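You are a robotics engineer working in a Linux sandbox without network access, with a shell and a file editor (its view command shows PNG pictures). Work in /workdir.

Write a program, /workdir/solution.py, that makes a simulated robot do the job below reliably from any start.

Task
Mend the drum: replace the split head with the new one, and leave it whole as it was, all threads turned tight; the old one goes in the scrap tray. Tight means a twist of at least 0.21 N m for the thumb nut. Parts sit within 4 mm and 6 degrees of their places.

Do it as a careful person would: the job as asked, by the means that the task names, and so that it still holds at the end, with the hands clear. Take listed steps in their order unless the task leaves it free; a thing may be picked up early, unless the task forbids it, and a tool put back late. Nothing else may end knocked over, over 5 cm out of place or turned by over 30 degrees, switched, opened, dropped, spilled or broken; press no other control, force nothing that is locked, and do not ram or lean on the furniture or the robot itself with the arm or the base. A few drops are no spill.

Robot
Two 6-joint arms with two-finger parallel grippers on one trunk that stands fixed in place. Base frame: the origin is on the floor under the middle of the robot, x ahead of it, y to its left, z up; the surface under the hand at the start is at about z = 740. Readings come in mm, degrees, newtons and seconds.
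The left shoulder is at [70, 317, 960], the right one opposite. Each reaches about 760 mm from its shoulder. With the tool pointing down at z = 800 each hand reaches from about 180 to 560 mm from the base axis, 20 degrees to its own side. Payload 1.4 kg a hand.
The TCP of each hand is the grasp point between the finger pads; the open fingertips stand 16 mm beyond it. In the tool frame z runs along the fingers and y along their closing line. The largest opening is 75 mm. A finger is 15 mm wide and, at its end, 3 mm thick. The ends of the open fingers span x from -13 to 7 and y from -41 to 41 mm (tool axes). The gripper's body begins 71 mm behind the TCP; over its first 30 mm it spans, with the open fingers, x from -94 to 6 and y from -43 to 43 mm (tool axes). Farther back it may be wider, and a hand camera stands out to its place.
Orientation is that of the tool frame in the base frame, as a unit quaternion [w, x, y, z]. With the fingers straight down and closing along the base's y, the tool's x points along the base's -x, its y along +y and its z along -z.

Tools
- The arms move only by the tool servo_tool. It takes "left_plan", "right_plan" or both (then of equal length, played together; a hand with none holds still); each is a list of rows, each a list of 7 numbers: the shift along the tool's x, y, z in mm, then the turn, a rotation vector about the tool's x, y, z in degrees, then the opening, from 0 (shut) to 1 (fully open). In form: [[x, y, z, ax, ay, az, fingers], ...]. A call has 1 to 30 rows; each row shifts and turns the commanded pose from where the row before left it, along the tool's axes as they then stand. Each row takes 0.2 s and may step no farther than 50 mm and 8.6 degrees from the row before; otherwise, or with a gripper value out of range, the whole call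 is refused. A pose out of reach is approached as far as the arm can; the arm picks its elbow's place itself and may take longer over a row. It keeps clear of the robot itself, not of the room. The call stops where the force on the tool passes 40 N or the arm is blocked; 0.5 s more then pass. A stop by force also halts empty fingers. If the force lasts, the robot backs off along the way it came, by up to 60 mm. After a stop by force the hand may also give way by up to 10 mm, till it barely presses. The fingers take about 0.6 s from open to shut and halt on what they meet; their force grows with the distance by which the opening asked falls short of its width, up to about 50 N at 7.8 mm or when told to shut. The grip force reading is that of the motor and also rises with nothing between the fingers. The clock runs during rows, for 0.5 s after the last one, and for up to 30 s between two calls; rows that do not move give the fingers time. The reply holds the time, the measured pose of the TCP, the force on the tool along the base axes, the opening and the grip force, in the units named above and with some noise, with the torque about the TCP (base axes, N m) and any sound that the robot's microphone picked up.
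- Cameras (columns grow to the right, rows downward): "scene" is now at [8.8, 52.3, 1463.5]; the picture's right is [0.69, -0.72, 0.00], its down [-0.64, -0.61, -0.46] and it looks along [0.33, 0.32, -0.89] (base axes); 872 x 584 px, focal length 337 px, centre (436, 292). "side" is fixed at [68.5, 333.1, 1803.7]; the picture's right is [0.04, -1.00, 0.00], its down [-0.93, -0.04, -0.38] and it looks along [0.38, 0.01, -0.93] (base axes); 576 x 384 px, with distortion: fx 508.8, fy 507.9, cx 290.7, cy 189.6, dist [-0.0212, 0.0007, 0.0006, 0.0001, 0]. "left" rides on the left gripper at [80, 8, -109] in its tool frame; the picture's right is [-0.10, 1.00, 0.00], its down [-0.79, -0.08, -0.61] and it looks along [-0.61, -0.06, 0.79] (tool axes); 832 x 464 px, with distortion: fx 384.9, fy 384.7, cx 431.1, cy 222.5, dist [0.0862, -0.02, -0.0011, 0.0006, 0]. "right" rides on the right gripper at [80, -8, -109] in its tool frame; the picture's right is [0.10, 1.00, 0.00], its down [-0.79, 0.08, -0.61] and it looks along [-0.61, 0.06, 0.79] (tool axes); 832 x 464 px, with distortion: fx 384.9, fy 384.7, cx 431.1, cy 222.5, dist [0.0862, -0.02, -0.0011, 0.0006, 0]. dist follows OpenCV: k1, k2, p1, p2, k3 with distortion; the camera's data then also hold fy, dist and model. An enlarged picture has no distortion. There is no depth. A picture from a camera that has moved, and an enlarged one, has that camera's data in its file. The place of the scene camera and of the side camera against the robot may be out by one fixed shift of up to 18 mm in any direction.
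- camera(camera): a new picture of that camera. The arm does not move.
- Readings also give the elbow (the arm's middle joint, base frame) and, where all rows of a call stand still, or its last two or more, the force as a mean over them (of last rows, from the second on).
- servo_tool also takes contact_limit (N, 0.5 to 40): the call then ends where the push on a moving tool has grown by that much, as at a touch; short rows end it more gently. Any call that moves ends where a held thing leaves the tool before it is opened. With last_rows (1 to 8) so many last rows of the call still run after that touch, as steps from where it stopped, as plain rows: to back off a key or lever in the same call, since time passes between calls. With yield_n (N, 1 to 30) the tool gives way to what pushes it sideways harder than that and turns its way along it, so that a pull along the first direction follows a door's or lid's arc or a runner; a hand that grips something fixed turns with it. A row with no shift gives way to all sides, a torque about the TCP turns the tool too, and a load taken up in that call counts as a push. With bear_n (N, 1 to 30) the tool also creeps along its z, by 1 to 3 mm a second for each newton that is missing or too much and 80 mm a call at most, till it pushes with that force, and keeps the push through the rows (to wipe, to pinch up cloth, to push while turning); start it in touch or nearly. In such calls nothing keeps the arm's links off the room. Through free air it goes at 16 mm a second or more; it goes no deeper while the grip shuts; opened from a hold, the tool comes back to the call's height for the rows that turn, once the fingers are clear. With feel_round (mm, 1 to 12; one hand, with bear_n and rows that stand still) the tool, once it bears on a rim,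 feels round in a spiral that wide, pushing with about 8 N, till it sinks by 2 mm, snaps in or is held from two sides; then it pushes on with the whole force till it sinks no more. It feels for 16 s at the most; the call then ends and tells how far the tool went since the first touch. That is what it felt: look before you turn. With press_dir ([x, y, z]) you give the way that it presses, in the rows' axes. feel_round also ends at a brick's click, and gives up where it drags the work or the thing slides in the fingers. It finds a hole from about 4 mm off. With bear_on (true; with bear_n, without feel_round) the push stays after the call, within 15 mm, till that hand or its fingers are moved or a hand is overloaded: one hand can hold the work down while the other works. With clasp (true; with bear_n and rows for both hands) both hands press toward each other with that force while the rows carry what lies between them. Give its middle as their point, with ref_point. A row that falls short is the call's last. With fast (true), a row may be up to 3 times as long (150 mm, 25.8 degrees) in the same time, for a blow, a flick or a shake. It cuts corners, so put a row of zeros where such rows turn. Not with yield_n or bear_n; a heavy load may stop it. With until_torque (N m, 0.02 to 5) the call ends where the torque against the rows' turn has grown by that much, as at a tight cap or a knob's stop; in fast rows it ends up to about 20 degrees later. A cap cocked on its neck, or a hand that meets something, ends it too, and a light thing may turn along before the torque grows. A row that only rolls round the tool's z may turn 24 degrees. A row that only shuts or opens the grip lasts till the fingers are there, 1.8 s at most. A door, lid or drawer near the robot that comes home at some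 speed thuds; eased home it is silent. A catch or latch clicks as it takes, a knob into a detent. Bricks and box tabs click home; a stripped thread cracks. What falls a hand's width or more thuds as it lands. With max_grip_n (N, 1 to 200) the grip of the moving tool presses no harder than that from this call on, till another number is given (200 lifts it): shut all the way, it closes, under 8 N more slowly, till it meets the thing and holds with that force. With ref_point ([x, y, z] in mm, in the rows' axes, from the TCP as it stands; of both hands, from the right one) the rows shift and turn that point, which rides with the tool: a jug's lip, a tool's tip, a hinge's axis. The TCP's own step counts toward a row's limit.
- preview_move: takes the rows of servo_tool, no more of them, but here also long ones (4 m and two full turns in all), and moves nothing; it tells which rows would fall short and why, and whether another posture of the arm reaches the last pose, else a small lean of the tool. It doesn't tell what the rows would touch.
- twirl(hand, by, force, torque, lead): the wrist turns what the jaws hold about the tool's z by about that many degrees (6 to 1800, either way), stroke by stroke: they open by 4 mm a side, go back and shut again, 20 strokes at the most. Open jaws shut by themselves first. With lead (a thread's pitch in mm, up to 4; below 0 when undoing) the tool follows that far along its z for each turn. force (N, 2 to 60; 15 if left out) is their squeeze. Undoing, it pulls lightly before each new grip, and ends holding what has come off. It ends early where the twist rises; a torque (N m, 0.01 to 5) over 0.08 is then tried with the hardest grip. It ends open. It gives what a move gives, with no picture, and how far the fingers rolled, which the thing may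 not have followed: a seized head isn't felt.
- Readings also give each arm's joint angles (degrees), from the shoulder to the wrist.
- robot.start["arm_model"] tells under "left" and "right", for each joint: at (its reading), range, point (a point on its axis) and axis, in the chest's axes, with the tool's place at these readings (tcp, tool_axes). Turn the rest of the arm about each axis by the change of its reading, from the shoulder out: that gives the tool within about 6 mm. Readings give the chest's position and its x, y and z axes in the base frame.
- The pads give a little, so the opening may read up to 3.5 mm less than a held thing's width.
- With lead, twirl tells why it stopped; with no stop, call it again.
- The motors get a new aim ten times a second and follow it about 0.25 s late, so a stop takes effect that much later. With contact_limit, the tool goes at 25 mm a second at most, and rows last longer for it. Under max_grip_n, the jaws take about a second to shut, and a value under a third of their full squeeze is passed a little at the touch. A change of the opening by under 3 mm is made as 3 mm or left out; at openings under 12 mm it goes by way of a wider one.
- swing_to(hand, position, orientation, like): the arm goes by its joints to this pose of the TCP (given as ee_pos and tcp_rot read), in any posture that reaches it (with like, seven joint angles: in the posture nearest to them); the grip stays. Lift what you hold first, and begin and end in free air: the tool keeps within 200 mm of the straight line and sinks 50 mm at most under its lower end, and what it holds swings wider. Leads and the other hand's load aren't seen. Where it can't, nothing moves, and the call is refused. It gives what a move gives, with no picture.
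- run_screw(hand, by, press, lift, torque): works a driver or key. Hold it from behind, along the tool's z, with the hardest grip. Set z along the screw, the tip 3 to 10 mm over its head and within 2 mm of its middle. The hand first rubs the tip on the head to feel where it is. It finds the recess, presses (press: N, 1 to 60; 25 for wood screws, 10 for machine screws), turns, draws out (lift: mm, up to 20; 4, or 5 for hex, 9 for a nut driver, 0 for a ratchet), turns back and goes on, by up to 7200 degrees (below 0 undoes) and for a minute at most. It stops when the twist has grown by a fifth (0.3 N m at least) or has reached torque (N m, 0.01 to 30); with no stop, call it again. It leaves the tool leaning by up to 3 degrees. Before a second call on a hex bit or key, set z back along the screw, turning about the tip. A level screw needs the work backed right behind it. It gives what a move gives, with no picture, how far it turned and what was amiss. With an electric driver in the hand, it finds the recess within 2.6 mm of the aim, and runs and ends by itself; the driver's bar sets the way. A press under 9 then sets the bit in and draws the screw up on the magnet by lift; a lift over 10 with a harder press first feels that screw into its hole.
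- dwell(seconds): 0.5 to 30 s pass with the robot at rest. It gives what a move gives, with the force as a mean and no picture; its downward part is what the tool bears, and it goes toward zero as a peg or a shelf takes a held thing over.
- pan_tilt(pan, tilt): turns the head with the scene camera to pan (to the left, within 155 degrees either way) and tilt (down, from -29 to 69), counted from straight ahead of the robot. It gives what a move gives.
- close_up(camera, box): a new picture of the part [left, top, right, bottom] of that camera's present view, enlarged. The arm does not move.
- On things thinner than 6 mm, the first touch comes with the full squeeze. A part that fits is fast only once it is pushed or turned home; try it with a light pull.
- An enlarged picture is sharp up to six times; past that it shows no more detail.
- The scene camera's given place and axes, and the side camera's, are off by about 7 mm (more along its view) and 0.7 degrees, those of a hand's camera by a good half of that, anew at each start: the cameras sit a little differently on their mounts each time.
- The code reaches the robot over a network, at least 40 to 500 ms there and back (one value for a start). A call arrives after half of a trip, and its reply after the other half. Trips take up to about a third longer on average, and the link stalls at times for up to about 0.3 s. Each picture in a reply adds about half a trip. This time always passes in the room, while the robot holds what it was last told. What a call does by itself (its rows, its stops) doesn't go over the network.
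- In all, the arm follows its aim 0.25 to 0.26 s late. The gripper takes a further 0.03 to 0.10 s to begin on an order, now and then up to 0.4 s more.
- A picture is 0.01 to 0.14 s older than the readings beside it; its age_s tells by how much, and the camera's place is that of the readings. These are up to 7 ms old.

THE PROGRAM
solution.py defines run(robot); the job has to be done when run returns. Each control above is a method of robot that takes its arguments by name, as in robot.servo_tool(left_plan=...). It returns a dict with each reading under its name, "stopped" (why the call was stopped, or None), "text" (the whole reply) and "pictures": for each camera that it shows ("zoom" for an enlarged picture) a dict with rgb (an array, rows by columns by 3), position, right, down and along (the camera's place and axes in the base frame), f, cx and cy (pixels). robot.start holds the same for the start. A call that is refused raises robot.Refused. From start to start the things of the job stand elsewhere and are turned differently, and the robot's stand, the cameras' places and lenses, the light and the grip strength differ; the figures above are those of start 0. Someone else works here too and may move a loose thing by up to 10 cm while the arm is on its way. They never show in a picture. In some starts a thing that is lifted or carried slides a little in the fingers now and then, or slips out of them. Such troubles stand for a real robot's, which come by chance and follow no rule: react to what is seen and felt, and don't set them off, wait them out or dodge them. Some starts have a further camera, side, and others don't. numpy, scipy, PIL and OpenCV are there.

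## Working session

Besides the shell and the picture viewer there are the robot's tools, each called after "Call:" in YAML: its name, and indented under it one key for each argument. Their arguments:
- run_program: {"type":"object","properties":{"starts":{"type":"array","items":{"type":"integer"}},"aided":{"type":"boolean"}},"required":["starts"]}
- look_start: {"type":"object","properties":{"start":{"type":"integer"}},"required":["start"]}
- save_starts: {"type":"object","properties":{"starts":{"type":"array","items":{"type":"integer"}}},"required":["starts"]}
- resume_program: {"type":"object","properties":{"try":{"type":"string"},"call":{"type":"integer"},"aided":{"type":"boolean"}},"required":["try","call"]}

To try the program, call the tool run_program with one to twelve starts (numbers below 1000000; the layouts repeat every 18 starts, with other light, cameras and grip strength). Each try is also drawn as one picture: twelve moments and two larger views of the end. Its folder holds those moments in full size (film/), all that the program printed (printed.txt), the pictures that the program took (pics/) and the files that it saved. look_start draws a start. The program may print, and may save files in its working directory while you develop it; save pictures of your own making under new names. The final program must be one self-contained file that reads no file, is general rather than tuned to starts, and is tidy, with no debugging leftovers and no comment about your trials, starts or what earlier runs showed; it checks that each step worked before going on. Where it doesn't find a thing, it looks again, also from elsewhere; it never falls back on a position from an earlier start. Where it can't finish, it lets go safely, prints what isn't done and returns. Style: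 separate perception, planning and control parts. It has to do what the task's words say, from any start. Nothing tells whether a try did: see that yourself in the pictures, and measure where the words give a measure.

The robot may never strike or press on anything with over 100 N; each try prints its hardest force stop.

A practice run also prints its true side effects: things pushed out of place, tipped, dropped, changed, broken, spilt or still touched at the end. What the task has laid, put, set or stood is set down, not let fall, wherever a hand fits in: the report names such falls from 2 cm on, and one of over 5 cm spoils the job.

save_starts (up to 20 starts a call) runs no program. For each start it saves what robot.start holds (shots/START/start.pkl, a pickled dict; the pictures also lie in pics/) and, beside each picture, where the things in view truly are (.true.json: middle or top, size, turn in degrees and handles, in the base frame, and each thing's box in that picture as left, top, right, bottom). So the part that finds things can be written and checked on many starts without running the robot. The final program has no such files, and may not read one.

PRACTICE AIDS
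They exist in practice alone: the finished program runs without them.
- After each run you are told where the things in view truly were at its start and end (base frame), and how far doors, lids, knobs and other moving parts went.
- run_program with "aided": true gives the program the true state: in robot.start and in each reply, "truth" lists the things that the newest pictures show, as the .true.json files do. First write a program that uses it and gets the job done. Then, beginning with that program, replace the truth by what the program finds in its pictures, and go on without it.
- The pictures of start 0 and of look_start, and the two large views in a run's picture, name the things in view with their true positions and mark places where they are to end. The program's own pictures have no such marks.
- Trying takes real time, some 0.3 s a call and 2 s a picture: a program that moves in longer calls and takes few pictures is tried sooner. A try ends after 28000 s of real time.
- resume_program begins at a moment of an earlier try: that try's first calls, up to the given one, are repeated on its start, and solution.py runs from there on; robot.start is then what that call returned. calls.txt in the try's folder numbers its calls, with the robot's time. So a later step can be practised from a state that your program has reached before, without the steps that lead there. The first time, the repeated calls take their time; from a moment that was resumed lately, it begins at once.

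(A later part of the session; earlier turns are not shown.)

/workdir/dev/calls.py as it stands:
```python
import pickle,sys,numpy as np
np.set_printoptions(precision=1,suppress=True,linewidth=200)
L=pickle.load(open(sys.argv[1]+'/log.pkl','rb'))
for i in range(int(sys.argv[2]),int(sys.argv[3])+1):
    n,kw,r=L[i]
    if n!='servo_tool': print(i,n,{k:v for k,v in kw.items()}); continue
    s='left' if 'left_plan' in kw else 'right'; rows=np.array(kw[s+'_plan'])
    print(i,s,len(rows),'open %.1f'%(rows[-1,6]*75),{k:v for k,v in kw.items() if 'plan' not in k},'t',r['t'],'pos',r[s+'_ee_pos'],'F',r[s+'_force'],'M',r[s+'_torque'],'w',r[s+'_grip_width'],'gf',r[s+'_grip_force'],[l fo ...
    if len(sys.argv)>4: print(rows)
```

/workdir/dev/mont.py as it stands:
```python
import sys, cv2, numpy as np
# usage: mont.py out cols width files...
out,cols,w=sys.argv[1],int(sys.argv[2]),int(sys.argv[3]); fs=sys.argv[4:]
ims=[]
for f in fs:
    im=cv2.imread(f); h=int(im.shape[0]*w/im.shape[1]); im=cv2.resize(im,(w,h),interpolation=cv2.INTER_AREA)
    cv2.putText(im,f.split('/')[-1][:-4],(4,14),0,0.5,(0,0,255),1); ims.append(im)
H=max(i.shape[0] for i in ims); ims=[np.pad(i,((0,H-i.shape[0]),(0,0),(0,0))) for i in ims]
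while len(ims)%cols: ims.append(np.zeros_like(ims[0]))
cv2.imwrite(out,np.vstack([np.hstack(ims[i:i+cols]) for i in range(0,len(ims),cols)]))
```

```bash
cd /workdir && for s in 228 229 230 231 232 233 234 235 236 238 239; do echo "== $s"; grep -h "DRAWN\|PROOF" runs/033_start$s/notes.txt | cut -c1-170 | tail -12; done | head -150
```

```text
== 228
DRAWN 0 0.34 [0.42] drum 0.0
DRAWN 0 0.46 [0.44, 0.47] drum -0.0
DRAWN 2 0.34 [0.32, 0.41] drum -0.2
DRAWN 2 0.46 [0.44, 0.46] drum -0.0
DRAWN 1 0.34 [0.31, 0.36] drum -0.9
DRAWN 1 0.46 [0.42, 0.33, 0.44] drum -2.4
DRAWN 3 0.34 [0.47] drum 0.0
DRAWN 3 0.46 [0.44] drum -3.5
PROOF 3 [0.46 0.37] [0.51 0.4 ]
PROOF 0 [0.46 0.37] [0.48 0.4 ]
PROOF 1 [0.39 0.32] [0.47 0.33]
PROOF 2 [0.4 0.3] [0.46 0.39]
== 229
DRAWN 1 0.34 [0.36] drum 0.0
DRAWN 1 0.46 [0.41, 0.37, 0.51] drum 0.1
DRAWN 3 0.34 [0.33, 0.47] drum 0.3
DRAWN 3 0.46 [0.44, 0.46] drum -0.0
DRAWN 0 0.34 [0.29, 0.25, 0.35] drum -0.9
DRAWN 0 0.46 [0.31, 0.4] drum -2.3
DRAWN 2 0.34 [0.51] drum 0.0
DRAWN 2 0.46 [0.52] drum 0.0
PROOF 2 [0.48 0.37] [0.42 0.35]
PROOF 0 [0.3  0.32] [0.44 0.35]
PROOF 1 [0.45 0.39] [0.51 0.36]
PROOF 3 [0.42 0.36] [0.39 0.42]
== 230
DRAWN 0 0.34 [0.31, 0.31, 0.48] drum 0.3
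DRAWN 0 0.46 [0.37] drum -2.1
DRAWN 2 0.34 [0.36] drum 0.0
DRAWN 2 0.46 [0.34, 0.34, 0.45, 0.41] drum -3.2
DRAWN 1 0.34 [0.3, 0.37] drum -0.1
DRAWN 1 0.46 [0.34, 0.42, 0.32] drum -3.1
DRAWN 3 0.34 [0.48] drum 0.0
DRAWN 3 0.46 [0.46] drum 0.0
PROOF 0 [0.38 0.38] [0.49 0.52]
PROOF 3 [0.42 0.38] [0.51 0.38]
PROOF 1 [0.34 0.37] [0.46 0.39]
PROOF 2 [0.47 0.37] [0.52 0.41]
== 231
DRAWN 1 0.34 [0.33, 0.41] drum -0.0
DRAWN 1 0.46 [0.36, 0.39, 0.44, 0.49] drum -0.4
DRAWN 3 0.34 [0.28, 0.4] drum 0.1
DRAWN 3 0.46 [0.33, 0.43, 0.36, 0.37, 0.5] drum -0.1
DRAWN 0 0.34 [0.25, 0.35] drum -0.2
DRAWN 0 0.46 [0.33, 0.5] drum -0.0
DRAWN 2 0.34 [0.37] drum 0.0
DRAWN 2 0.46 [0.38, 0.46] drum 0.0
PROOF 2 [0.38 0.35] [0.53 0.39]
PROOF 0 [0.35 0.32] [0.38 0.34]
PROOF 1 [0.47 0.26] [0.45 0.44]
PROOF 3 [0.43 0.39] [0.6  0.46]
== 232
DRAWN 0 0.34 [0.36] drum 0.0
DRAWN 0 0.46 [0.27, 0.4, 0.5] drum 0.0
DRAWN 2 0.34 [0.39] drum 0.0
DRAWN 2 0.46 [0.29, 0.31, 0.36, 0.39, 0.46] drum -0.0
DRAWN 1 0.34 [0.25, 0.31, 0.35] drum -1.1
DRAWN 1 0.46 [0.33, 0.51] drum -0.8
DRAWN 3 0.34 [0.37] drum 0.0
DRAWN 3 0.46 [0.37, 0.4, 0.46] drum 0.0
PROOF 3 [0.42 0.36] [0.46 0.34]
PROOF 0 [0.33 0.29] [0.59 0.53]
PROOF 1 [0.39 0.35] [0.49 0.39]
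PROOF 2 [0.45 0.28] [0.48 0.41]
== 233
DRAWN 0 0.34 [0.62] drum 0.0
DRAWN 0 0.46 [0.52] drum 0.0
DRAWN 2 0.34 [0.33, 0.32, 0.4] drum 0.1
DRAWN 2 0.46 [0.34, 0.41, 0.49] drum -0.4
DRAWN 1 0.34 [0.33, 0.44] drum -0.2
DRAWN 1 0.46 [0.42, 0.42, 0.49] drum -0.0
DRAWN 3 0.34 [0.34] drum 0.0
DRAWN 3 0.46 [0.36, 0.41, 0.41, 0.43, 0.44, 0.42, 0.34, 0.37] drum -0.8
PROOF 0 [0.44 0.3 ] [0.41 0.4 ]
PROOF 1 [0.45 0.34] [0.53 0.32]
PROOF 2 [0.36 0.39] [0.47 0.3 ]
PROOF 3 [0.5  0.36] [0.42 0.35]
== 234
DRAWN 2 0.34 [0.32, 0.38] drum -0.2
DRAWN 2 0.46 [0.5] drum 0.0
DRAWN 1 0.34 [0.34] drum 0.0
DRAWN 1 0.46 [0.32, 0.34, 0.38, 0.41, 0.37, 0.46] drum -1.0
DRAWN 3 0.34 [0.35] drum 0.0
DRAWN 3 0.34 [0.0, 0.07, 0.04, 0.04, -0.01, 0.01, 0.04, 0.03, 0.02, 0.03, 0.06, 0.06, 0.05, 0.09, 0.05, 0.07, 0.06, 0.12, 0.13, 0.3, 0.27, 0.37] drum 0.4
DRAWN 3 0.34 [0.02, 0.03, 0.06, 0.03, 0.06, 0.02, 0.04, 0.04, 0.04, 0.02, 0.04, 0.04, 0.08, 0.05, 0.06, 0.07, 0.09, 0.1, 0.27, 0.37] drum 1.1
DRAWN 3 0.46 [0.36, 0.42, 0.69] drum -0.2
PROOF 0 [0.41 0.32] [0.44 0.36]
PROOF 1 [0.43 0.29] [0.35 0.36]
PROOF 2 [0.35 0.3 ] [0.35 0.39]
PROOF 3 [0.45 0.38] [0.49 0.3 ]
== 235
DRAWN 0 0.34 [0.38] drum 0.0
DRAWN 0 0.46 [0.43] drum -5.0
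DRAWN 2 0.34 [0.33, 0.44] drum -1.8
DRAWN 2 0.46 [0.3, 0.41] drum -2.6
DRAWN 1 0.34 [0.21, 0.3, 0.28, 0.48] drum -0.9
DRAWN 1 0.46 [0.39, 0.42, 0.43, 0.39] drum -2.6
DRAWN 3 0.34 [0.45] drum 0.0
DRAWN 3 0.46 [0.4] drum -4.5
PROOF 3 [0.33 0.39] [0.51 0.36]
PROOF 0 [0.39 0.38] [0.52 0.4 ]
PROOF 1 [0.5  0.31] [0.54 0.37]
PROOF 2 [0.33 0.28] [0.32 0.34]
== 236
DRAWN 0 0.34 [0.37] drum 0.0
DRAWN 0 0.46 [0.33, 0.36, 0.62] drum -0.0
DRAWN 2 0.34 [0.42] drum 0.0
DRAWN 2 0.46 [0.39, 0.38, 0.42, 0.49] drum -0.0
DRAWN 1 0.34 [0.31, 0.37] drum -1.0
DRAWN 1 0.46 [0.35, 0.4, 0.42, 0.51] drum -1.3
DRAWN 3 0.34 [0.27, 0.29, 0.41] drum -0.0
DRAWN 3 0.46 [0.35, 0.45, 0.42, 0.49] drum -0.9
PROOF 3 [0.59 0.34] [0.51 0.47]
PROOF 0 [0.32 0.33] [0.32 0.37]
PROOF 1 [0.44 0.33] [0.47 0.37]
PROOF 2 [0.44 0.38] [0.52 0.34]
== 238
DRAWN 0 0.34 [0.3, 0.3, 0.48] drum -0.3
DRAWN 0 0.46 [0.19] drum -3.0
DRAWN 0 0.34 [0.45] drum 0.0
DRAWN 0 0.46 [0.33, 0.35] drum -2.5
DRAWN 1 0.34 [0.39] drum 0.0
DRAWN 1 0.46 [0.47] drum 0.0
DRAWN 3 0.34 [0.2, 0.28, 0.32, 0.46] drum -0.4
DRAWN 3 0.46 [0.44, 0.51] drum -1.3
PROOF 2 [0.3  0.28] [0.3  0.24]
PROOF 3 [0.49 0.43] [0.45 0.44]
PROOF 0 [0.43 0.36] [0.49 0.37]
PROOF 1 [0.18 0.21] [0.26 0.26]
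== 239
DRAWN 1 0.34 [0.37] drum 0.0
DRAWN 1 0.46 [0.26, 0.38, 0.48] drum -0.0
DRAWN 3 0.34 [0.46] drum 0.0
DRAWN 3 0.46 [0.47] drum 0.0
DRAWN 2 0.34 [0.35] drum 0.0
DRAWN 2 0.46 [0.33, 0.37, 0.39, 0.44, 0.53] drum -0.3
DRAWN 0 0.34 [0.43] drum 0.0
DRAWN 0 0.46 [0.44, 0.4, 0.49] drum -1.0
PROOF 1 [0.37 0.31] [0.41 0.27]
PROOF 2 [0.52 0.36] [0.48 0.27]
PROOF 3 [0.3  0.24] [0.35 0.42]
PROOF 0 [0.46 0.33] [0.49 0.36]
```

```bash
cd /workdir && grep -n "spot\|MISHAP\|PICK\|lower" runs/033_start233/notes.txt | cut -c1-200 | head -60; sed -n 1,60p src/20_shapes.py | grep -n "^[A-Z]" | cut -c1-170
```

```text
108:  spot [ 544. -186.  740.] 38 False lean 7
112:   lower 6.0 miss [-0.68 -0.73 -0.68] F [5.1 1.9 5.9]
172:  spot [ 472. -258.  740.] 31 False lean -0
176:   lower 6.0 miss [ 0.47 -2.5  -1.05] F [-1.   0.7  3.3]
177:   lower 10.0 miss [ 0.58 -2.5  -1.33] F [-0.3  0.   4.9]
241:  spot [ 400. -270.  740.] -20 False lean 0
245:   lower 6.0 miss [-1.09 -0.85 -1.45] F [-0.8  0.3  4.9]
246:   lower 10.0 miss [-1.1  -0.95 -1.75] F [-1.1  0.2  6.4]
309:  spot [ 280. -210.  740.] 47 False lean 0
313:   lower 6.0 miss [-1.56 -1.71  9.8 ] F [-6.2 -2.8 19.3]
318:MISHAP # 355 confirm < set_down < stand < remove_nuts | the second nut is not seen where it was
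335:PICK second nut right 46 45 8.0 tilt 180
341:  spot [ 292. -222.  740.] -61 True lean -132
345:   lower 6.0 miss [-2.43  0.57  0.74] F [-1.5 -0.3  6. ]
347:PICK second nut right 299 21 30.700000000000003 tilt 71
356:MISHAP # 395 settle < pick_up < stand < remove_nuts | the fingers did not get round what they should grip
372:PICK second nut right 299 12 30.700000000000003 tilt 72
378:  spot [580. -90. 740.] 77 True lean -61
383:   lower 6.0 miss [0.69 0.93 0.18] F [ 1.7 -0.2  4. ]
385:PICK second nut right 78 45 30.700000000000003 tilt 74
391:  spot [ 292. -222.  740.] -61 False lean -34
396:   lower 6.0 miss [-2.45  1.38  2.6 ] F [-1.5  0.   7.9]
439:   lower 6.0 miss [-2.99  4.76  0.46] F [-1.6  1.6  6.9]
545:PICK first nut right 13 16 32.7 tilt 0
617:PICK second nut right 43 16 32.7 tilt 0
690:PICK third nut right 31 16 32.7 tilt 0
761:PICK fourth nut right 5 16 32.7 tilt 0
7:TABLE = 740.0
8:PLATE = np.array([(-60, -410, 870), (152, 410, 895.0)])  # corners of the robot's shoulder plate
9:ROD_CIRCLE, ROD_TOP = 99.0, 86.0
10:HEAD_SEAT, HOOP_SEAT, NUT_SEAT = 60.8, 68.8, 71.8       # undersides of the parts above the table
11:SHELL_RADIUS, SHELL_TOP = 76.0, 74.8
12:HEAD_RADIUS, HEAD_HEIGHT = 84.5, 16.0
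13:HOOP_WALL, HOOP_HEIGHT, EAR_REACH = 82.6, 24.0, 109.0
14:NUT_HEIGHT, KNOB_RADIUS, KNOB_FOOT = 37.2, 14.1, 23.3
15:NUT_LYING = 72.0                                        # tilt of a nut that lies on its side
16:THREAD = 6.5                                            # mm, and so turns, from a nut's seat to where it comes free
17:NEW_HEAD_LEVEL = 31.0                                   # underside of the new head on its rest
18:TRAY_HALF, TRAY_FLOOR, TRAY_HEIGHT = 115.0, 4.0, 30.0
19:LEAFLET_HEIGHT = 270.0
20:QUARTERS = [turn(z=90 * i) for i in range(4)]
21:RING_TILTS = {0: 1, 8: 6, 16: 12, 24: 16, 32: 20, 40: 24}   # ways to lie: a tilt, and in how many directions it is tried
```

```bash
cd /workdir && grep -n "spot\|MISHAP\|PICK\|lower\|FALLEN\|fallen" runs/033_start237/notes.txt | cut -c1-200 | tail -40; cat runs/033_start237/printed.txt | tail -20; grep -n "def nut_at_rest" -A16 src/*.py; cat dev/pic.py; cat dev/lib4.py | head -80
```

```text
107:  spot [472. 162. 740.] -19 False lean 0
111:   lower 6.0 miss [ 0.38  1.68 -0.36] F [-5.7  0.7  4. ]
171:  spot [ 340. -114.  740.] -136 False lean 1
175:   lower 6.0 miss [-0.03  1.28 -0.23] F [-0.4  0.2  2.4]
277:  spot [532. 102. 740.] -48 False lean 35
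281:   lower 6.0 miss [ 2.35  0.23 -0.46] F [-0.6  0.2  3.3]
369:  spot [ 496. -150.  740.] 44 False lean -0
373:   lower 6.0 miss [ 0.32 -0.49  0.12] F [4.9 2.6 5. ]
390:   lower 6.0 miss [-1.59  3.16  2.1 ] F [-0.2  0.9  5. ]
489:PICK first nut left -18 16 32.7 tilt 0
558:PICK second nut left -31 16 32.7 tilt 0
565:MISHAP # 612 confirm < pick_up < fetch < fit_nuts | the second nut is not seen where it was
574: fallen second nut # 629 sup 0.75 n 146 sur 0 est [ 375.1 -122.3  755.2] tilt 180 toward -179 
575: fallen second nut # 630 sup 0.74 n 146 sur 0 est [ 373.2 -121.8  758.8] tilt 180 toward -150 
576:PICK second nut right 30 45 8.0 tilt 180
579: fallen second nut # 633 sup 0.61 n 147 sur 0 est [ 372.7 -121.7  759. ] tilt 179 toward 24 
582:  spot [ 352. -126.  740.] -49 True lean -137
586:   lower 6.0 miss [-1.21  0.33 -0.4 ] F [-3.1 -0.9  3.7]
587: fallen second nut # 645 sup 0.86 n 139 sur 4 est [ 358.9 -133.4  752.6] tilt 70 toward 130 
588:PICK second nut right 310 27 30.700000000000003 tilt 70
591: fallen second nut # 648 sup 0.46 n 73 sur 0 est [ 360.8 -134.5  751.6] tilt 71 toward 131 
597:MISHAP # 653 settle < pick_up < fetch < fit_nuts | the fingers did not get round what they should grip
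606: fallen second nut # 670 sup 0.74 n 127 sur 0 est [ 361.1 -132.8  752.4] tilt 71 toward 130 
607:PICK third nut right 19 16 32.7 tilt 0
679:PICK second nut left 310 18 30.700000000000003 tilt 71
682: fallen second nut # 759 sup 0.38 n 94 sur 1 est [ 359.2 -131.4  751.7] tilt 76 toward 130 
685:MISHAP # 763 needed < set_down < fetch < fit_nuts | there is no place for the second nut
688:MISHAP # 767 needed < set_down < fetch < fit_nuts | there is no place for the second nut
691:MISHAP # 770 needed < set_down < fetch < fit_nuts | there is no place for the second nut
694:MISHAP # 773 needed < set_down < fetch < fit_nuts | there is no place for the second nut
699:MISHAP # 776 needed < set_down < fetch < fit_nuts | there is no place for the second nut
704:MISHAP # 779 needed < set_down < fetch < fit_nuts | there is no place for the second nut
709:MISHAP # 782 needed < set_down < fetch < fit_nuts | there is no place for the second nut
713:   lower 6.0 miss [ 2.24  0.5  -0.64] F [-1.3  0.7  3.4]
Trying again: the second nut is not seen where it was
Trying again: the fingers did not get round what they should grip
Trying again: there is no place for the second nut
Trying again: there is no place for the second nut
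Trying again: there is no place for the second nut
Trying again: there is no place for the second nut
Trying again: there is no place for the second nut
Trying again: there is no place for the second nut
Trying again: there is no place for the second nut
Stopped because there is no place for the second nut. Not done: put the thumb nuts back, tighten the thumb nuts, leave the drum in its place, check the drum.
src/20_shapes.py:200:def nut_at_rest(T):
src/20_shapes.py-201-    """How a nut comes to stand or lie on the table when it is let go in a pose."""
src/20_shapes.py-202-    if 45 < tilt_of(T) < 125:
src/20_shapes.py-203-        T = upright(*apply(T, KNOB_FOOT * UP), heading(T[:, 2])) @ turn(y=NUT_LYING) @ shift(z=-KNOB_FOOT)
src/20_shapes.py-204-    return rested(NUT, T, TABLE)
src/20_shapes.py-205-
src/20_shapes.py-206-
src/20_shapes.py-207-def rod_pose(i, height=0.0):
src/20_shapes.py-208-    return QUARTERS[i] @ shift(ROD_CIRCLE, 0, height)
src/20_shapes.py-209-
src/20_shapes.py-210-
src/20_shapes.py-211-NUT, ROD_TIP, HOOP, HEAD, BARE_SHELL, TRAY = Nut(), RodTip(), Hoop(), Head(), Shell(), Tray()
src/20_shapes.py-212-NUTS = ("first nut", "second nut", "third nut", "fourth nut")
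src/20_shapes.py-213-SHAPES = {"drum": BARE_SHELL, "tray": TRAY, "old head": HEAD, "new head": HEAD, "hoop": HOOP, **dict.fromkeys(NUTS, NUT),
src/20_shapes.py-214-          "rest": Block(71, NEW_HEAD_LEVEL + HEAD_HEIGHT), "hoop's place": Block(HOOP.radius, HOOP.height)}
src/20_shapes.py-215-SEATS = {"old head": shift(z=HEAD_SEAT), "new head": shift(z=HEAD_SEAT), "hoop": shift(z=HOOP_SEAT),
src/20_shapes.py-216-         **{name: rod_pose(i, NUT_SEAT) for i, name in enumerate(NUTS)}}
# montage of the program's pictures at given call numbers: pic.py run out cols width calls...
import sys,glob,os,subprocess,pickle
R=sys.argv[1]; L=pickle.load(open(R+'/log.pkl','rb'))
files=sorted([f for f in glob.glob(R+'/pics/*.png')],key=lambda f:int(os.path.basename(f).split('_')[0]))
nums=sorted({int(os.path.basename(f).split('_')[0]) for f in files})
calls=[i for i,(n,kw,r) in enumerate(L) if r.get('pictures')]
if len(nums)==len(calls)-1: calls=calls[1:]
assert len(nums)==len(calls),(len(nums),len(calls))
out=[]
for c in sys.argv[5:]:
    k=min(range(len(calls)),key=lambda j:abs(calls[j]-int(c)))
    f=glob.glob(R+'/pics/%03d_*.png'%nums[k])[0]; g='/tmp/c%d.png'%calls[k]; subprocess.run(['cp',f,g]); out.append(g)
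subprocess.run(['python3','dev/mont.py',sys.argv[2],sys.argv[3],sys.argv[4]]+out)


# ---- development only
import pickle as _pickle, time as _time, traceback as _tb, copyreg as _copyreg
np.set_printoptions(precision=2, suppress=True, linewidth=220)
LOG=[]; _notes=open('notes.txt','w'); SPENT={}
def note(*a): print(*a,file=_notes,flush=True)
def trace(): note('MISHAP #',Logged.count,' < '.join(f'{f.name}' for f in _tb.extract_tb(__import__('sys').exc_info()[2])[:0:-1]),'|',__import__('sys').exc_info()[1])
class Logged:
    count=0; truth=None; time=0
    def __init__(self, robot):
        self._r=robot; self.start=robot.start; self.Refused=robot.Refused; self.t0=_time.time(); Logged.truth=robot.start.get('truth')
        LOG.append(('start',{}, self._strip(robot.start)))
    def _strip(self,r):
        o={k:v for k,v in r.items() if k!='pictures'}
        o['pictures']={c:{a:b for a,b in p.items() if a!='rgb'} for c,p in r.get('pictures',{}).items()}
        return o
    def __getattr__(self,name):
        f=getattr(self._r,name)
        def g(**kw):
            t=_time.time(); r=f(**kw); Logged.count+=1; s=SPENT.setdefault(name,[0,0]); s[0]+=1; s[1]+=_time.time()-t
            LOG.append((name,kw,self._strip(r))); Logged.time=r.get('t',Logged.time)
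            Logged.truth=r.get('truth',Logged.truth)
            extra=[l for l in r['text'].split('\n') if not l.startswith(('left_','right_','t:','chest','head pan','left joints','right joints'))]
            if name not in ('camera','close_up') and (extra or r.get('stopped')): note('   #',Logged.count,name,str(extra or r.get('stopped'))[:150])
            return r
        return g
def draw(pic,shape,T,others=(),img=None,col=None):
    if img is None: img=np.ascontiguousarray(pic.rgb[...,::-1]).copy()
    rows,px,n,s=visible_edges(pic,shape,T,others)
    cols=[(0,0,255),(0,255,0),(255,0,0),(255,0,255),(255,255,0),(0,160,255)]
    for r,p in zip(rows,px):
        cv2.circle(img,tuple(np.rint(p*16).astype(int)),12,col or (0,0,255),-1,cv2.LINE_AA,4)
    return img
def overlay(tag,pic,shape,T,others=()): cv2.imwrite(f'o{Logged.count:04d}{tag}.jpg',draw(pic,shape,T,others),[1,70])
TRUE={'drum':'small drum shell','hoop':'drum hoop','tray':'scrap tray','old head':'split head',**dict.fromkeys(NUTS,'thumb nut')}
def truth_of(name,near=None):
    t=Logged.truth
    if t is None: return ''
    ts=[x for x in (t['things'] if isinstance(t,dict) else t) if x['name']==TRUE.get(name,name) and 'centre' in x]
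    if not ts: return ''
    x=min(ts,key=lambda n:flat_distance(n['centre'],near)) if near is not None else ts[0]
    return 'true %s %d %d'%([int(v) for v in x['centre']],x['yaw'],x['tilt'])
def tr(work): return truth_of(work.name,work.arm.tool[:3,3])+' '+truth_of('drum')
def seen(eyes,viewer,name,pic,shape,fit,others,mm,level,noise):
    W=eyes.world; P=W.place(name); guess=inv(W.estimator.camera(viewer))@W.place(name,level); d=untwist(inv(guess)@fit.T)
    core=name=='drum' and mm in (0,2,3)
    note('  core' if core else ' look '+name,viewer.name[0],mm,'#',Logged.count,'sup %.2f n %d sur %.0f'%(fit.support,fit.count,fit.surprise),'d',d[[0,1,2,5]].round(1),*(() if core else ('est',P[:2,3].round(1),'%.1f'%heading(P[:,0]),truth_of(name,P[:3,3]))))
    if not core and (mm>1 or fit.support<0.36 or viewer.name=='scene' or name!='drum' or Logged.count%4==0): overlay('' if mm<1 else '_%d'%mm,pic,shape,fit.T,others)
def held(eyes,arm,pic,centred,fit,pivot):
    T=arm.mount@fit.T@shift(*-pivot)@arm.load_pose; c=apply(arm.tool@T,[0,0,SHAPES[arm.load].height/2])
    note(' held',arm.load,'#',Logged.count,'sup %.2f n %d'%(fit.support,fit.count),'moved',untwist(shift(*-pivot)@T@inv(arm.load_pose)@shift(*pivot)).round(1),'tilt %.1f'%tilt_of(arm.tool@T),'w',arm.width,'est',c.round(1),truth_of(arm.load,c))
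    overlay('h',pic,centred,fit.T)
def fallen(name,pic,fit,T,camera,others):
    c=middle_of(SHAPES[name],T)
    note(' fallen',name,'#',Logged.count,'sup %.2f n %d sur %.0f'%(fit.support,fit.count,fit.surprise),'est',c.round(1),'tilt %.0f toward %.0f'%(tilt_of(T),heading(T[:,2])),truth_of(name,c))
    overlay('x',pic,SHAPES[name],inv(camera)@T,others)
def sighted(eyes,arm,pic,guess,fit,others):
    W=eyes.world; T=inv(W.place('drum'))@W.estimator.camera(eyes.scene)@fit.T; c=(W.place('drum')@T)[:3,3]-W.place('drum')[:3,3]
    note(' sight',arm.load,'#',Logged.count,'sup %.2f n %d'%(fit.support,fit.count),'moved',untwist(inv(guess)@fit.T).round(1),'rel',c.round(1),'yaw %.1f tilt %.1f'%(heading(T[:,0]),tilt_of(T)),truth_of(arm.load),truth_of('drum'))
    overlay('s',pic,SHAPES[arm.load],fit.T,others)
def checkpoint(job,name=None):
    name=name or str(10-len(job.steps))
    class P(_pickle.Pickler):
        def persistent_id(self,o):
            if isinstance(o,Logged): return 'robot'
            if isinstance(o,type) and globals().get(o.__name__) is o and o.__module__==Crew.__module__: return 'C:'+o.__name__
        def reducer_override(self,o):
            if isinstance(o,Picture): return (_copyreg._reconstructor,(type(o),object,None),{k:v for k,v in o.__dict__.items() if k not in ('rgb','tone','blocked')})
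            if type(o).__module__==Crew.__module__ and not isinstance(o,type): return (_copyreg._reconstructor,(type(o),object,None),{k:({a:b for a,b in v.items() if a!='pictures'} if k=='reply' else v) for k,v in o.__dict__.items()})
            return NotImplemented
    with open(f'ck_{name}.pkl','wb') as f: P(f).dump((Logged.count,job.crew,job.tightened,len(job.steps)))
    note('CHECKPOINT',name,Logged.count,job.steps[0][0],'t',Logged.time,'real %.0f'%(_time.time()-job.crew.robot.t0))
def restore(robot,path):
    class U(_pickle.Unpickler):
        def persistent_load(self,i): return robot if i=='robot' else globals()[i[2:]]
    Logged.count,crew,tight,left=U(open(path,'rb')).load()
    global Crew
    C=Crew; Crew=lambda r: crew
    try: job=Job(robot)
```

```bash
cd /workdir && sed -n 305,320p runs/033_start233/notes.txt | cut -c1-200; grep -n "look tray" runs/033_start233/notes.txt | cut -c1-160 | head; python3 dev/pic.py runs/033_start233 view/a.png 3 520 347 353 355 391 396 398; grep -n "look tray" runs/033_start237/notes.txt | cut -c1-160 | head -20; sed -n 588,598p runs/033_start237/notes.txt | cut -c1-200
```

```text
 look drum r 0.4 # 346 sup 0.58 n 217 sur 1 d [-1.9  0.6 -0.  -0.3] est [ 377.7 -105.8] 0.8 
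  core r 0 # 346 sup 0.67 n 18 sur 0 d [-0.4  0.5  0.   0.1]
  core r 2 # 346 sup 0.68 n 18 sur 1 d [ 0.4  1.2  0.  -3.4]
  core r 3 # 346 sup 0.68 n 18 sur 0 d [ 0.1  1.3  0.  -3.7]
  spot [ 280. -210.  740.] 47 False lean 0
   route 2 32.0
   travel r miss [ 0.07  0.29 -0.42  0.07  0.28 -0.26] fr [0.19 0.65 0.68 0.38 0.33 0.38] sag [-0.04 -0.06 -0.09  0.04 -0.05 -0.1 ]
 held second nut # 349 sup 0.46 n 59 moved [ 0.   0.   0.   0.2 -0.  -0. ] tilt 0.4 w 27.6 est [ 278.6 -211.7  778.8] 
   lower 6.0 miss [-1.56 -1.71  9.8 ] F [-6.2 -2.8 19.3]
 look second nut r 0.4 # 354 sup 0.12 n 83 sur 16 d [ 1.6 14.3  0.  -0.2] est [ 278.  -211.6] 34.8 
 look second nut r 6 # 354 sup 0.14 n 78 sur 6 d [-4.8 16.7 -0.  -0. ] est [ 278.  -211.6] 34.8 
 look second nut s 0.4 # 355 sup 0.28 n 54 sur 15 d [13.3 -3.4  0.1 -0.1] est [ 278.  -211.6] 34.8 
 look second nut s 6 # 355 sup 0.28 n 54 sur 4 d [13.4 -3.6  0.  -0. ] est [ 278.  -211.6] 34.8 
MISHAP # 355 confirm < set_down < stand < remove_nuts | the second nut is not seen where it was
   route 0 32.0
   travel r miss [ 0.13  0.54 -0.08  0.17 -0.09  0.4 ] fr [0.17 0.56 0.69 0.4  0.35 0.44] sag [-0.03 -0.   -0.09  0.06 -0.06 -0.06]
16: look tray s 0.4 # 20 sup 0.67 n 176 sur 1 d [-5.7  4.5 -2.5 -1.8] est [ 236.1 -422. ] 42.1 
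323: look tray s 0.4 # 363 sup 0.67 n 172 sur 0 d [-0.   0.3 -2.3 -0.1] est [ 226. -418.] 40.4 
361: look tray s 0.4 # 404 sup 0.67 n 170 sur 0 d [-0.   0.  -2.2 -0.1] est [ 225.6 -419.4] 40.5 
457: look tray s 0.4 # 494 sup 0.45 n 55 sur 2 d [-1.7 -1.7 -4.2  0.2] est [ 224.6 -418.2] 40.3 
462: look tray r 0.4 # 498 sup 0.60 n 138 sur 4 d [-4.7  0.1 -1.8  0.2] est [ 224.6 -418.9] 40.4 
16: look tray s 0.4 # 20 sup 0.65 n 211 sur 2 d [ 2.7 -4.  -0.2 -0. ] est [ 240.3 -272.8] 36.0 
408: look tray s 0.4 # 451 sup 0.64 n 210 sur 2 d [-0.1 -0.1 -0.  -0. ] est [ 238.8 -276.5] 35.8 
412: look tray l 0.4 # 455 sup 0.60 n 135 sur 0 d [ 0.6 -0.5 -0.1 -0. ] est [ 238.8 -276.5] 35.8 
570: look tray s 0.4 # 621 sup 0.64 n 210 sur 2 d [-0.3 -0.1 -0.8  0.1] est [ 237.6 -275.4] 35.7 
602: look tray s 0.4 # 662 sup 0.65 n 210 sur 2 d [-0.3 -0.3 -0.8  0. ] est [ 238.7 -276.3] 35.8 
PICK second nut right 310 27 30.700000000000003 tilt 70
   route 1 32.0
   travel r miss [ 0.06 -0.22 -0.1   0.34 -0.14  0.26] fr [0.25 0.72 0.46 0.43 0.39 0.29] sag [-0.05  0.1  -0.23  0.11  0.   -0.03]
 fallen second nut # 648 sup 0.46 n 73 sur 0 est [ 360.8 -134.5  751.6] tilt 71 toward 131 
   settle miss [ -7.57  -0.81 -15.03] lead [0 0 0]
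   settle miss [ -7.38  -0.67 -14.68] lead [2.27 0.24 4.51]
   settle miss [ -5.81  -0.31 -15.23] lead [4.49 0.45 7.  ]
   settle miss [ -5.3   -0.21 -15.48] lead [6.23 0.54 7.  ]
   settle miss [ 3.88 -6.57  4.63] lead [7.  0.6 7. ]
MISHAP # 653 settle < pick_up < fetch < fit_nuts | the fingers did not get round what they should grip
   route 0 32.0
```

View /workdir/view/a.png

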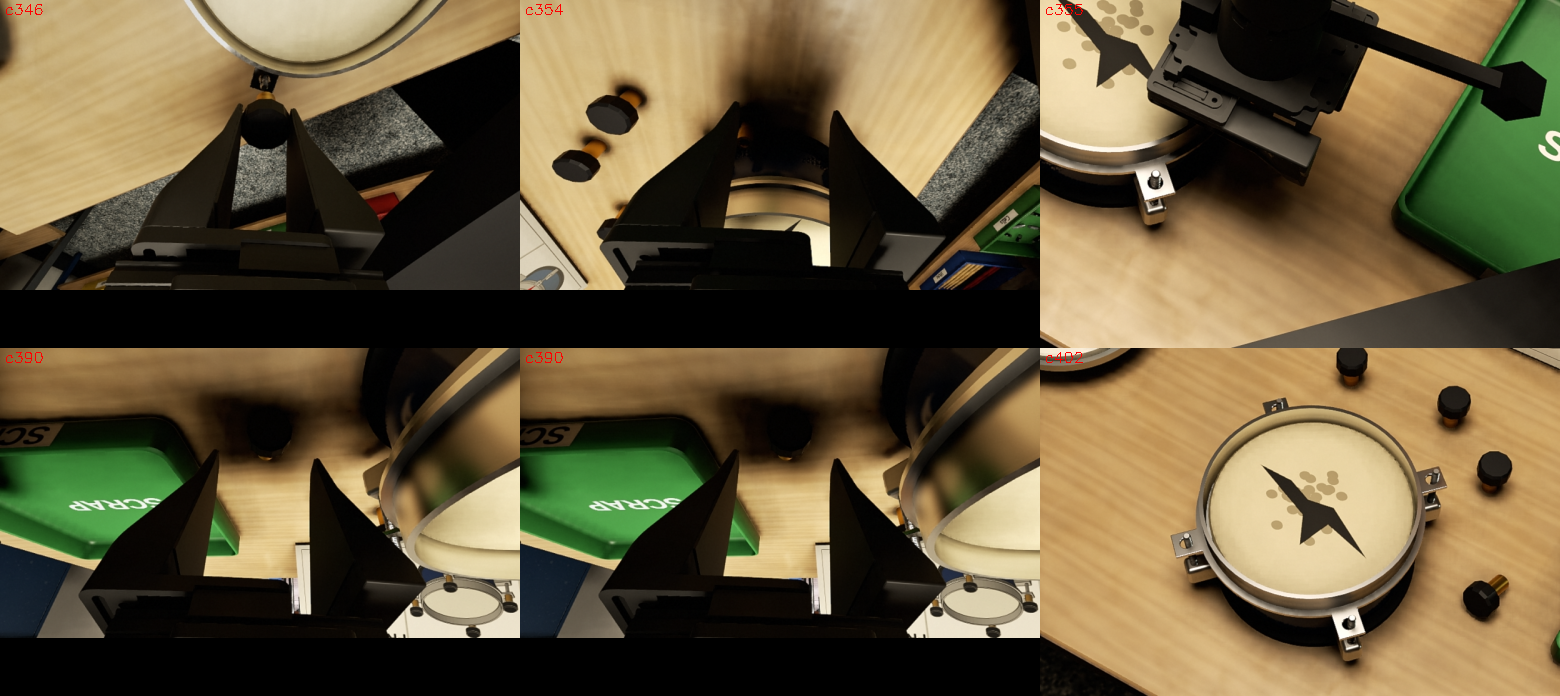

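```bash
cd /workdir && grep -n "class Fingers" -A32 src/20_shapes.py; cat dev/off.py | head -40; python3 dev/calls.py runs/033_start233 348 356 | cut -c1-250
```

```text
155:class Fingers:
156-    """Both fingers at an opening, in the tool's frame."""
157-
158-    SECTIONS = ((16, -5, 2.7), (1.5, -18, 5.2), (-11, -27, 7.4), (-48, -62, 22.4), (-62, -94, 22.8))  # z, -x end, thickness
159-
160-    def __init__(self, width):
161-        self.half = width / 2
162-
163-    def edges(self, eye):
164-        rows = []
165-        for s in (-1, 1):
166-            back = [(6, s * (self.half + t), z) for z, _, t in self.SECTIONS[:4]]
167-            face = [(x, s * self.half, z) for z, x in ((16, 6), (16, -5), (1.5, -18))]
168-            rows += [polyline(back, 1.0, dark=(0, -s, 0)), polyline(face, 1.5, dark=(0, s, 0)),
169-                     polyline([(6, s * self.half, 16), back[0]], 0.4, dark=(0, 0, -1))]
170-        return np.vstack(rows)
171-
172-    def hides(self, P, eye):
173-        return np.zeros(len(P), bool)
174-
175-    def hulls(self):
176-        """Convex pieces that together hold the fingers and the gripper's body."""
177-        out = [np.array([(x, y, z) for x in (6, -94) for y in (-62, 62) for z in (-61, -85)], float)]
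178-        for s in (-1, 1):
179-            corners = [[(x, s * (self.half + y), z) for x in (6, x0) for y in (0, t)] for z, x0, t in self.SECTIONS]
180-            out += [np.array(a + b, float) for a, b in zip(corners[:-1], corners[1:])]
181-        return out
182-
183-
184-class Block:
185-    """An upright cylinder that is only kept clear of."""
186-
187-    def __init__(self, radius, height):
import pickle,sys,glob,time,os
def note(*a): pass
exec(''.join(open(f).read() for f in sorted(glob.glob('/workdir/src/*.py'))))
np.set_printoptions(precision=1, suppress=True, linewidth=220)
START=pickle.load(open('/workdir/shots/0/start.pkl','rb'))
def maps():
    if os.path.exists('/workdir/dev/maps.pkl'): return pickle.load(open('/workdir/dev/maps.pkl','rb'))
    out={}
    for f in sorted(glob.glob('/workdir/runs/01[34]_start*/scene.pkl')):
        data,t=pickle.load(open(f,'rb'))[0]; t=t['things'] if isinstance(t,dict) else t
        pic=head_picture(data); D=find_drum(pic,pic.pose); col=Colours(pic,pic.pose,D); H=find_new_head(pic,pic.pose,col,D); Tr=find_tray(pic,pic.pose,col)
        if H is None: H=upright(686,167,771); continue
        rt=[(D,118,105),(H,100,47)]; w,l=map_table(pic,pic.pose,col,rt); b=table_outline(w)
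        for d2,_ in pickle.load(open(f,'rb'))[1:]:
            p2=head_picture(d2); w|=b&map_table(p2,p2.pose,Colours(p2,p2.pose,D),rt)[0]
        c=[x for x in t if x['name']=='drum hoop'][0]['centre']
        out[int(f.split('start')[1].split('/')[0])%18]=(D,H,Tr,w,l,np.r_[np.array(c[:2])-D[:2,3],0])
    pickle.dump(out,open('/workdir/dev/maps.pkl','wb')); return out
348 right 18 open 24.0 {} t 651.4 pos [277.2, -200.7, 797.6] F [0.2, 0.3, 1.0] M [0.0, 0.01, 0.02] w 27.6 gf 29.2 []
349 close_up {'camera': 'right', 'box': [290, 49, 558, 317]}
350 right 10 open 24.0 {} t 654.6 pos [277.2, -200.7, 787.3] F [-6.2, -2.8, 19.3] M [0.87, -0.87, 0.09] w 27.6 gf 29.4 []
351 right 1 open 24.0 {} t 655.5 pos [276.8, -200.5, 789.4] F [-0.8, 0.5, 1.8] M [0.06, -0.27, 0.06] w 27.6 gf 28.9 []
352 right 1 open 33.0 {} t 656.9 pos [277.9, -199.6, 789.5] F [0.9, 0.6, 0.3] M [0.01, -0.04, 0.05] w 32.9 gf 0.0 []
353 right 6 open 55.0 {} t 659.0 pos [279.1, -199.4, 821.1] F [-0.6, 0.3, -2.6] M [0.01, -0.04, -0.02] w 54.9 gf 0.1 []
354 camera {'camera': 'right'}
355 close_up {'camera': 'scene', 'box': [436, 261, 542, 367]}
356 right 1 open 55.0 {} t 661.3 pos [278.8, -200.0, 820.8] F [0.2, -0.1, -2.0] M [-0.01, -0.01, 0.01] w 54.9 gf 0.1 []
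```

```bash
cd /workdir && ls runs/033_start233/film | head -30; python3 dev/mont.py view/a.png 3 560 runs/033_start233/film/*.png 2>&1 | tail -1; ls view | head -50
```

```text
00_0s.png
01_41s.png
02_95s.png
03_201s.png
04_317s.png
05_493s.png
06_681s.png
07_843s.png
08_1038s.png
09_1424s.png
10_1754s.png
11_2128s.png
D.pkl
a.png
b.png
fits004.pkl
m.png
m1.png
maps.png
o_003_right.png
o_004_zoom.png
o_007_right.png
o_008_zoom.png
o_010_right.png
o_011_zoom.png
o_016_left.png
o_019_left.png
o_021_left.png
o_023_left.png
o_026_left.png
o_028_left.png
o_030_left.png
o_033_left.png
o_035_left.png
o_037_left.png
o_040_left.png
o_042_left.png
o_044_left.png
o_047_left.png
o_049_left.png
o_051_left.png
o_054_left.png
o_056_left.png
o_058_left.png
o_061_left.png
o_063_left.png
o_065_left.png
o_067_left.png
o_070_left.png
o_072_left.png
o_075_left.png
o_077_left.png
o_079_left.png
o_082_left.png
o_084_left.png
scenes0.png
scenes1.png
scenes2.png
```

```bash
cd /workdir && python3 dev/calls.py runs/033_start233 389 396 | cut -c1-200; python3 dev/calls.py runs/033_start237 646 654 | cut -c1-200; sed -n 347,356p runs/033_start233/notes.txt | cut -c1-200; grep -n "look drum" runs/033_start237/notes.txt | awk -F'#' '$2>600 && $2<670' | cut -c1-160; python3 dev/pic.py runs/033_start237 view/a.png 2 780 645 648 660 670
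```

```text
389 right 13 open 55.0 {} t 721.4 pos [292.8, -205.4, 793.3] F [1.0, -0.7, 1.5] M [0.01, 0.05, 0.05] w 55.3 gf 0.0 []
390 camera {'camera': 'right'}
391 right 5 open 55.0 {} t 723.6 pos [293.5, -203.2, 776.0] F [-6.8, -7.5, 21.8] M [1.3, -0.97, 0.15] w 54.6 gf 0.1 []
392 right 2 open 55.0 {} t 724.7 pos [292.7, -203.3, 774.6] F [-7.3, -8.2, 27.2] M [1.58, -1.22, 0.13] w 54.2 gf 0.1 []
393 right 2 open 55.0 {} t 725.8 pos [292.0, -203.5, 772.6] F [-9.2, -9.0, 29.0] M [1.81, -1.5, 0.13] w 53.9 gf 0.0 []
394 right 2 open 55.0 {} t 726.9 pos [292.0, -203.5, 773.1] F [-13.3, -12.2, 29.3] M [1.88, -1.6, 0.18] w 53.9 gf 0.1 []
395 right 2 open 55.0 {} t 727.9 pos [292.0, -203.6, 773.1] F [-12.0, -11.9, 29.1] M [1.82, -1.58, 0.18] w 53.9 gf 0.2 []
396 right 1 open 55.0 {} t 728.8 pos [293.0, -204.1, 777.9] F [-3.6, -2.5, 6.8] M [0.36, -0.48, 0.1] w 54.9 gf 0.0 []
646 swing_to {'hand': 'right', 'position': [366.09223264238096, -136.00628947527542, 803.7829732242287], 'like': [10.2, 45.3, 0.0, 95.1, 56.2, 63.7, 59.0], 'orientation': [-0.24397398057298045, 0.4277
647 right 14 open 55.0 {} t 1206.9 pos [350.8, -121.2, 792.3] F [0.1, -0.2, 1.5] M [0.01, 0.07, 0.02] w 55.0 gf 0.1 []
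648 camera {'camera': 'right'}
649 right 5 open 55.0 {} t 1209.1 pos [352.1, -122.5, 779.4] F [-5.8, -1.5, 14.4] M [1.07, -0.71, 0.2] w 54.4 gf 0.0 []
650 right 2 open 55.0 {} t 1210.1 pos [352.2, -122.4, 779.0] F [-8.5, -4.0, 19.9] M [1.33, -0.83, 0.28] w 54.1 gf 0.2 []
651 right 2 open 55.0 {} t 1211.2 pos [351.4, -120.9, 778.8] F [-8.1, -6.1, 21.3] M [1.46, -0.89, 0.39] w 54.1 gf 0.0 []
652 right 2 open 55.0 {} t 1212.2 pos [351.1, -120.4, 778.8] F [-9.4, -6.7, 22.2] M [1.49, -0.87, 0.38] w 54.1 gf 0.1 []
653 right 2 open 55.0 {} t 1213.3 pos [346.8, -124.9, 756.5] F [-1.7, -1.4, 8.9] M [0.2, -0.22, 0.04] w 54.7 gf 0.1 []
654 right 1 open 55.0 {} t 1214.1 pos [347.1, -125.6, 757.4] F [-0.7, -0.6, 1.6] M [0.05, -0.04, 0.09] w 55.0 gf 0.0 []
PICK second nut right 299 21 30.700000000000003 tilt 71
   route 1 32.0
   travel r miss [ 0.08  0.06 -0.1   0.25 -0.15 -0.13] fr [0.14 0.57 0.64 0.46 0.46 0.49] sag [-0.03 -0.05 -0.12  0.04 -0.02 -0.09]
 fallen second nut # 390 sup 0.39 n 92 sur 2 est [ 295.5 -227.   752.1] tilt 77 toward 120 
   settle miss [ -8.17   0.31 -11.07] lead [0 0 0]
   settle miss [-7.42 -0.43 -9.9 ] lead [ 2.45 -0.09  3.32]
   settle miss [-6.59 -1.11 -8.15] lead [4.68 0.04 6.29]
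   settle miss [-6.84 -1.07 -8.74] lead [6.65 0.37 7.  ]
   settle miss [-6.92 -1.13 -8.71] lead [7.   0.69 7.  ]
MISHAP # 395 settle < pick_up < stand < remove_nuts | the fingers did not get round what they should grip
```

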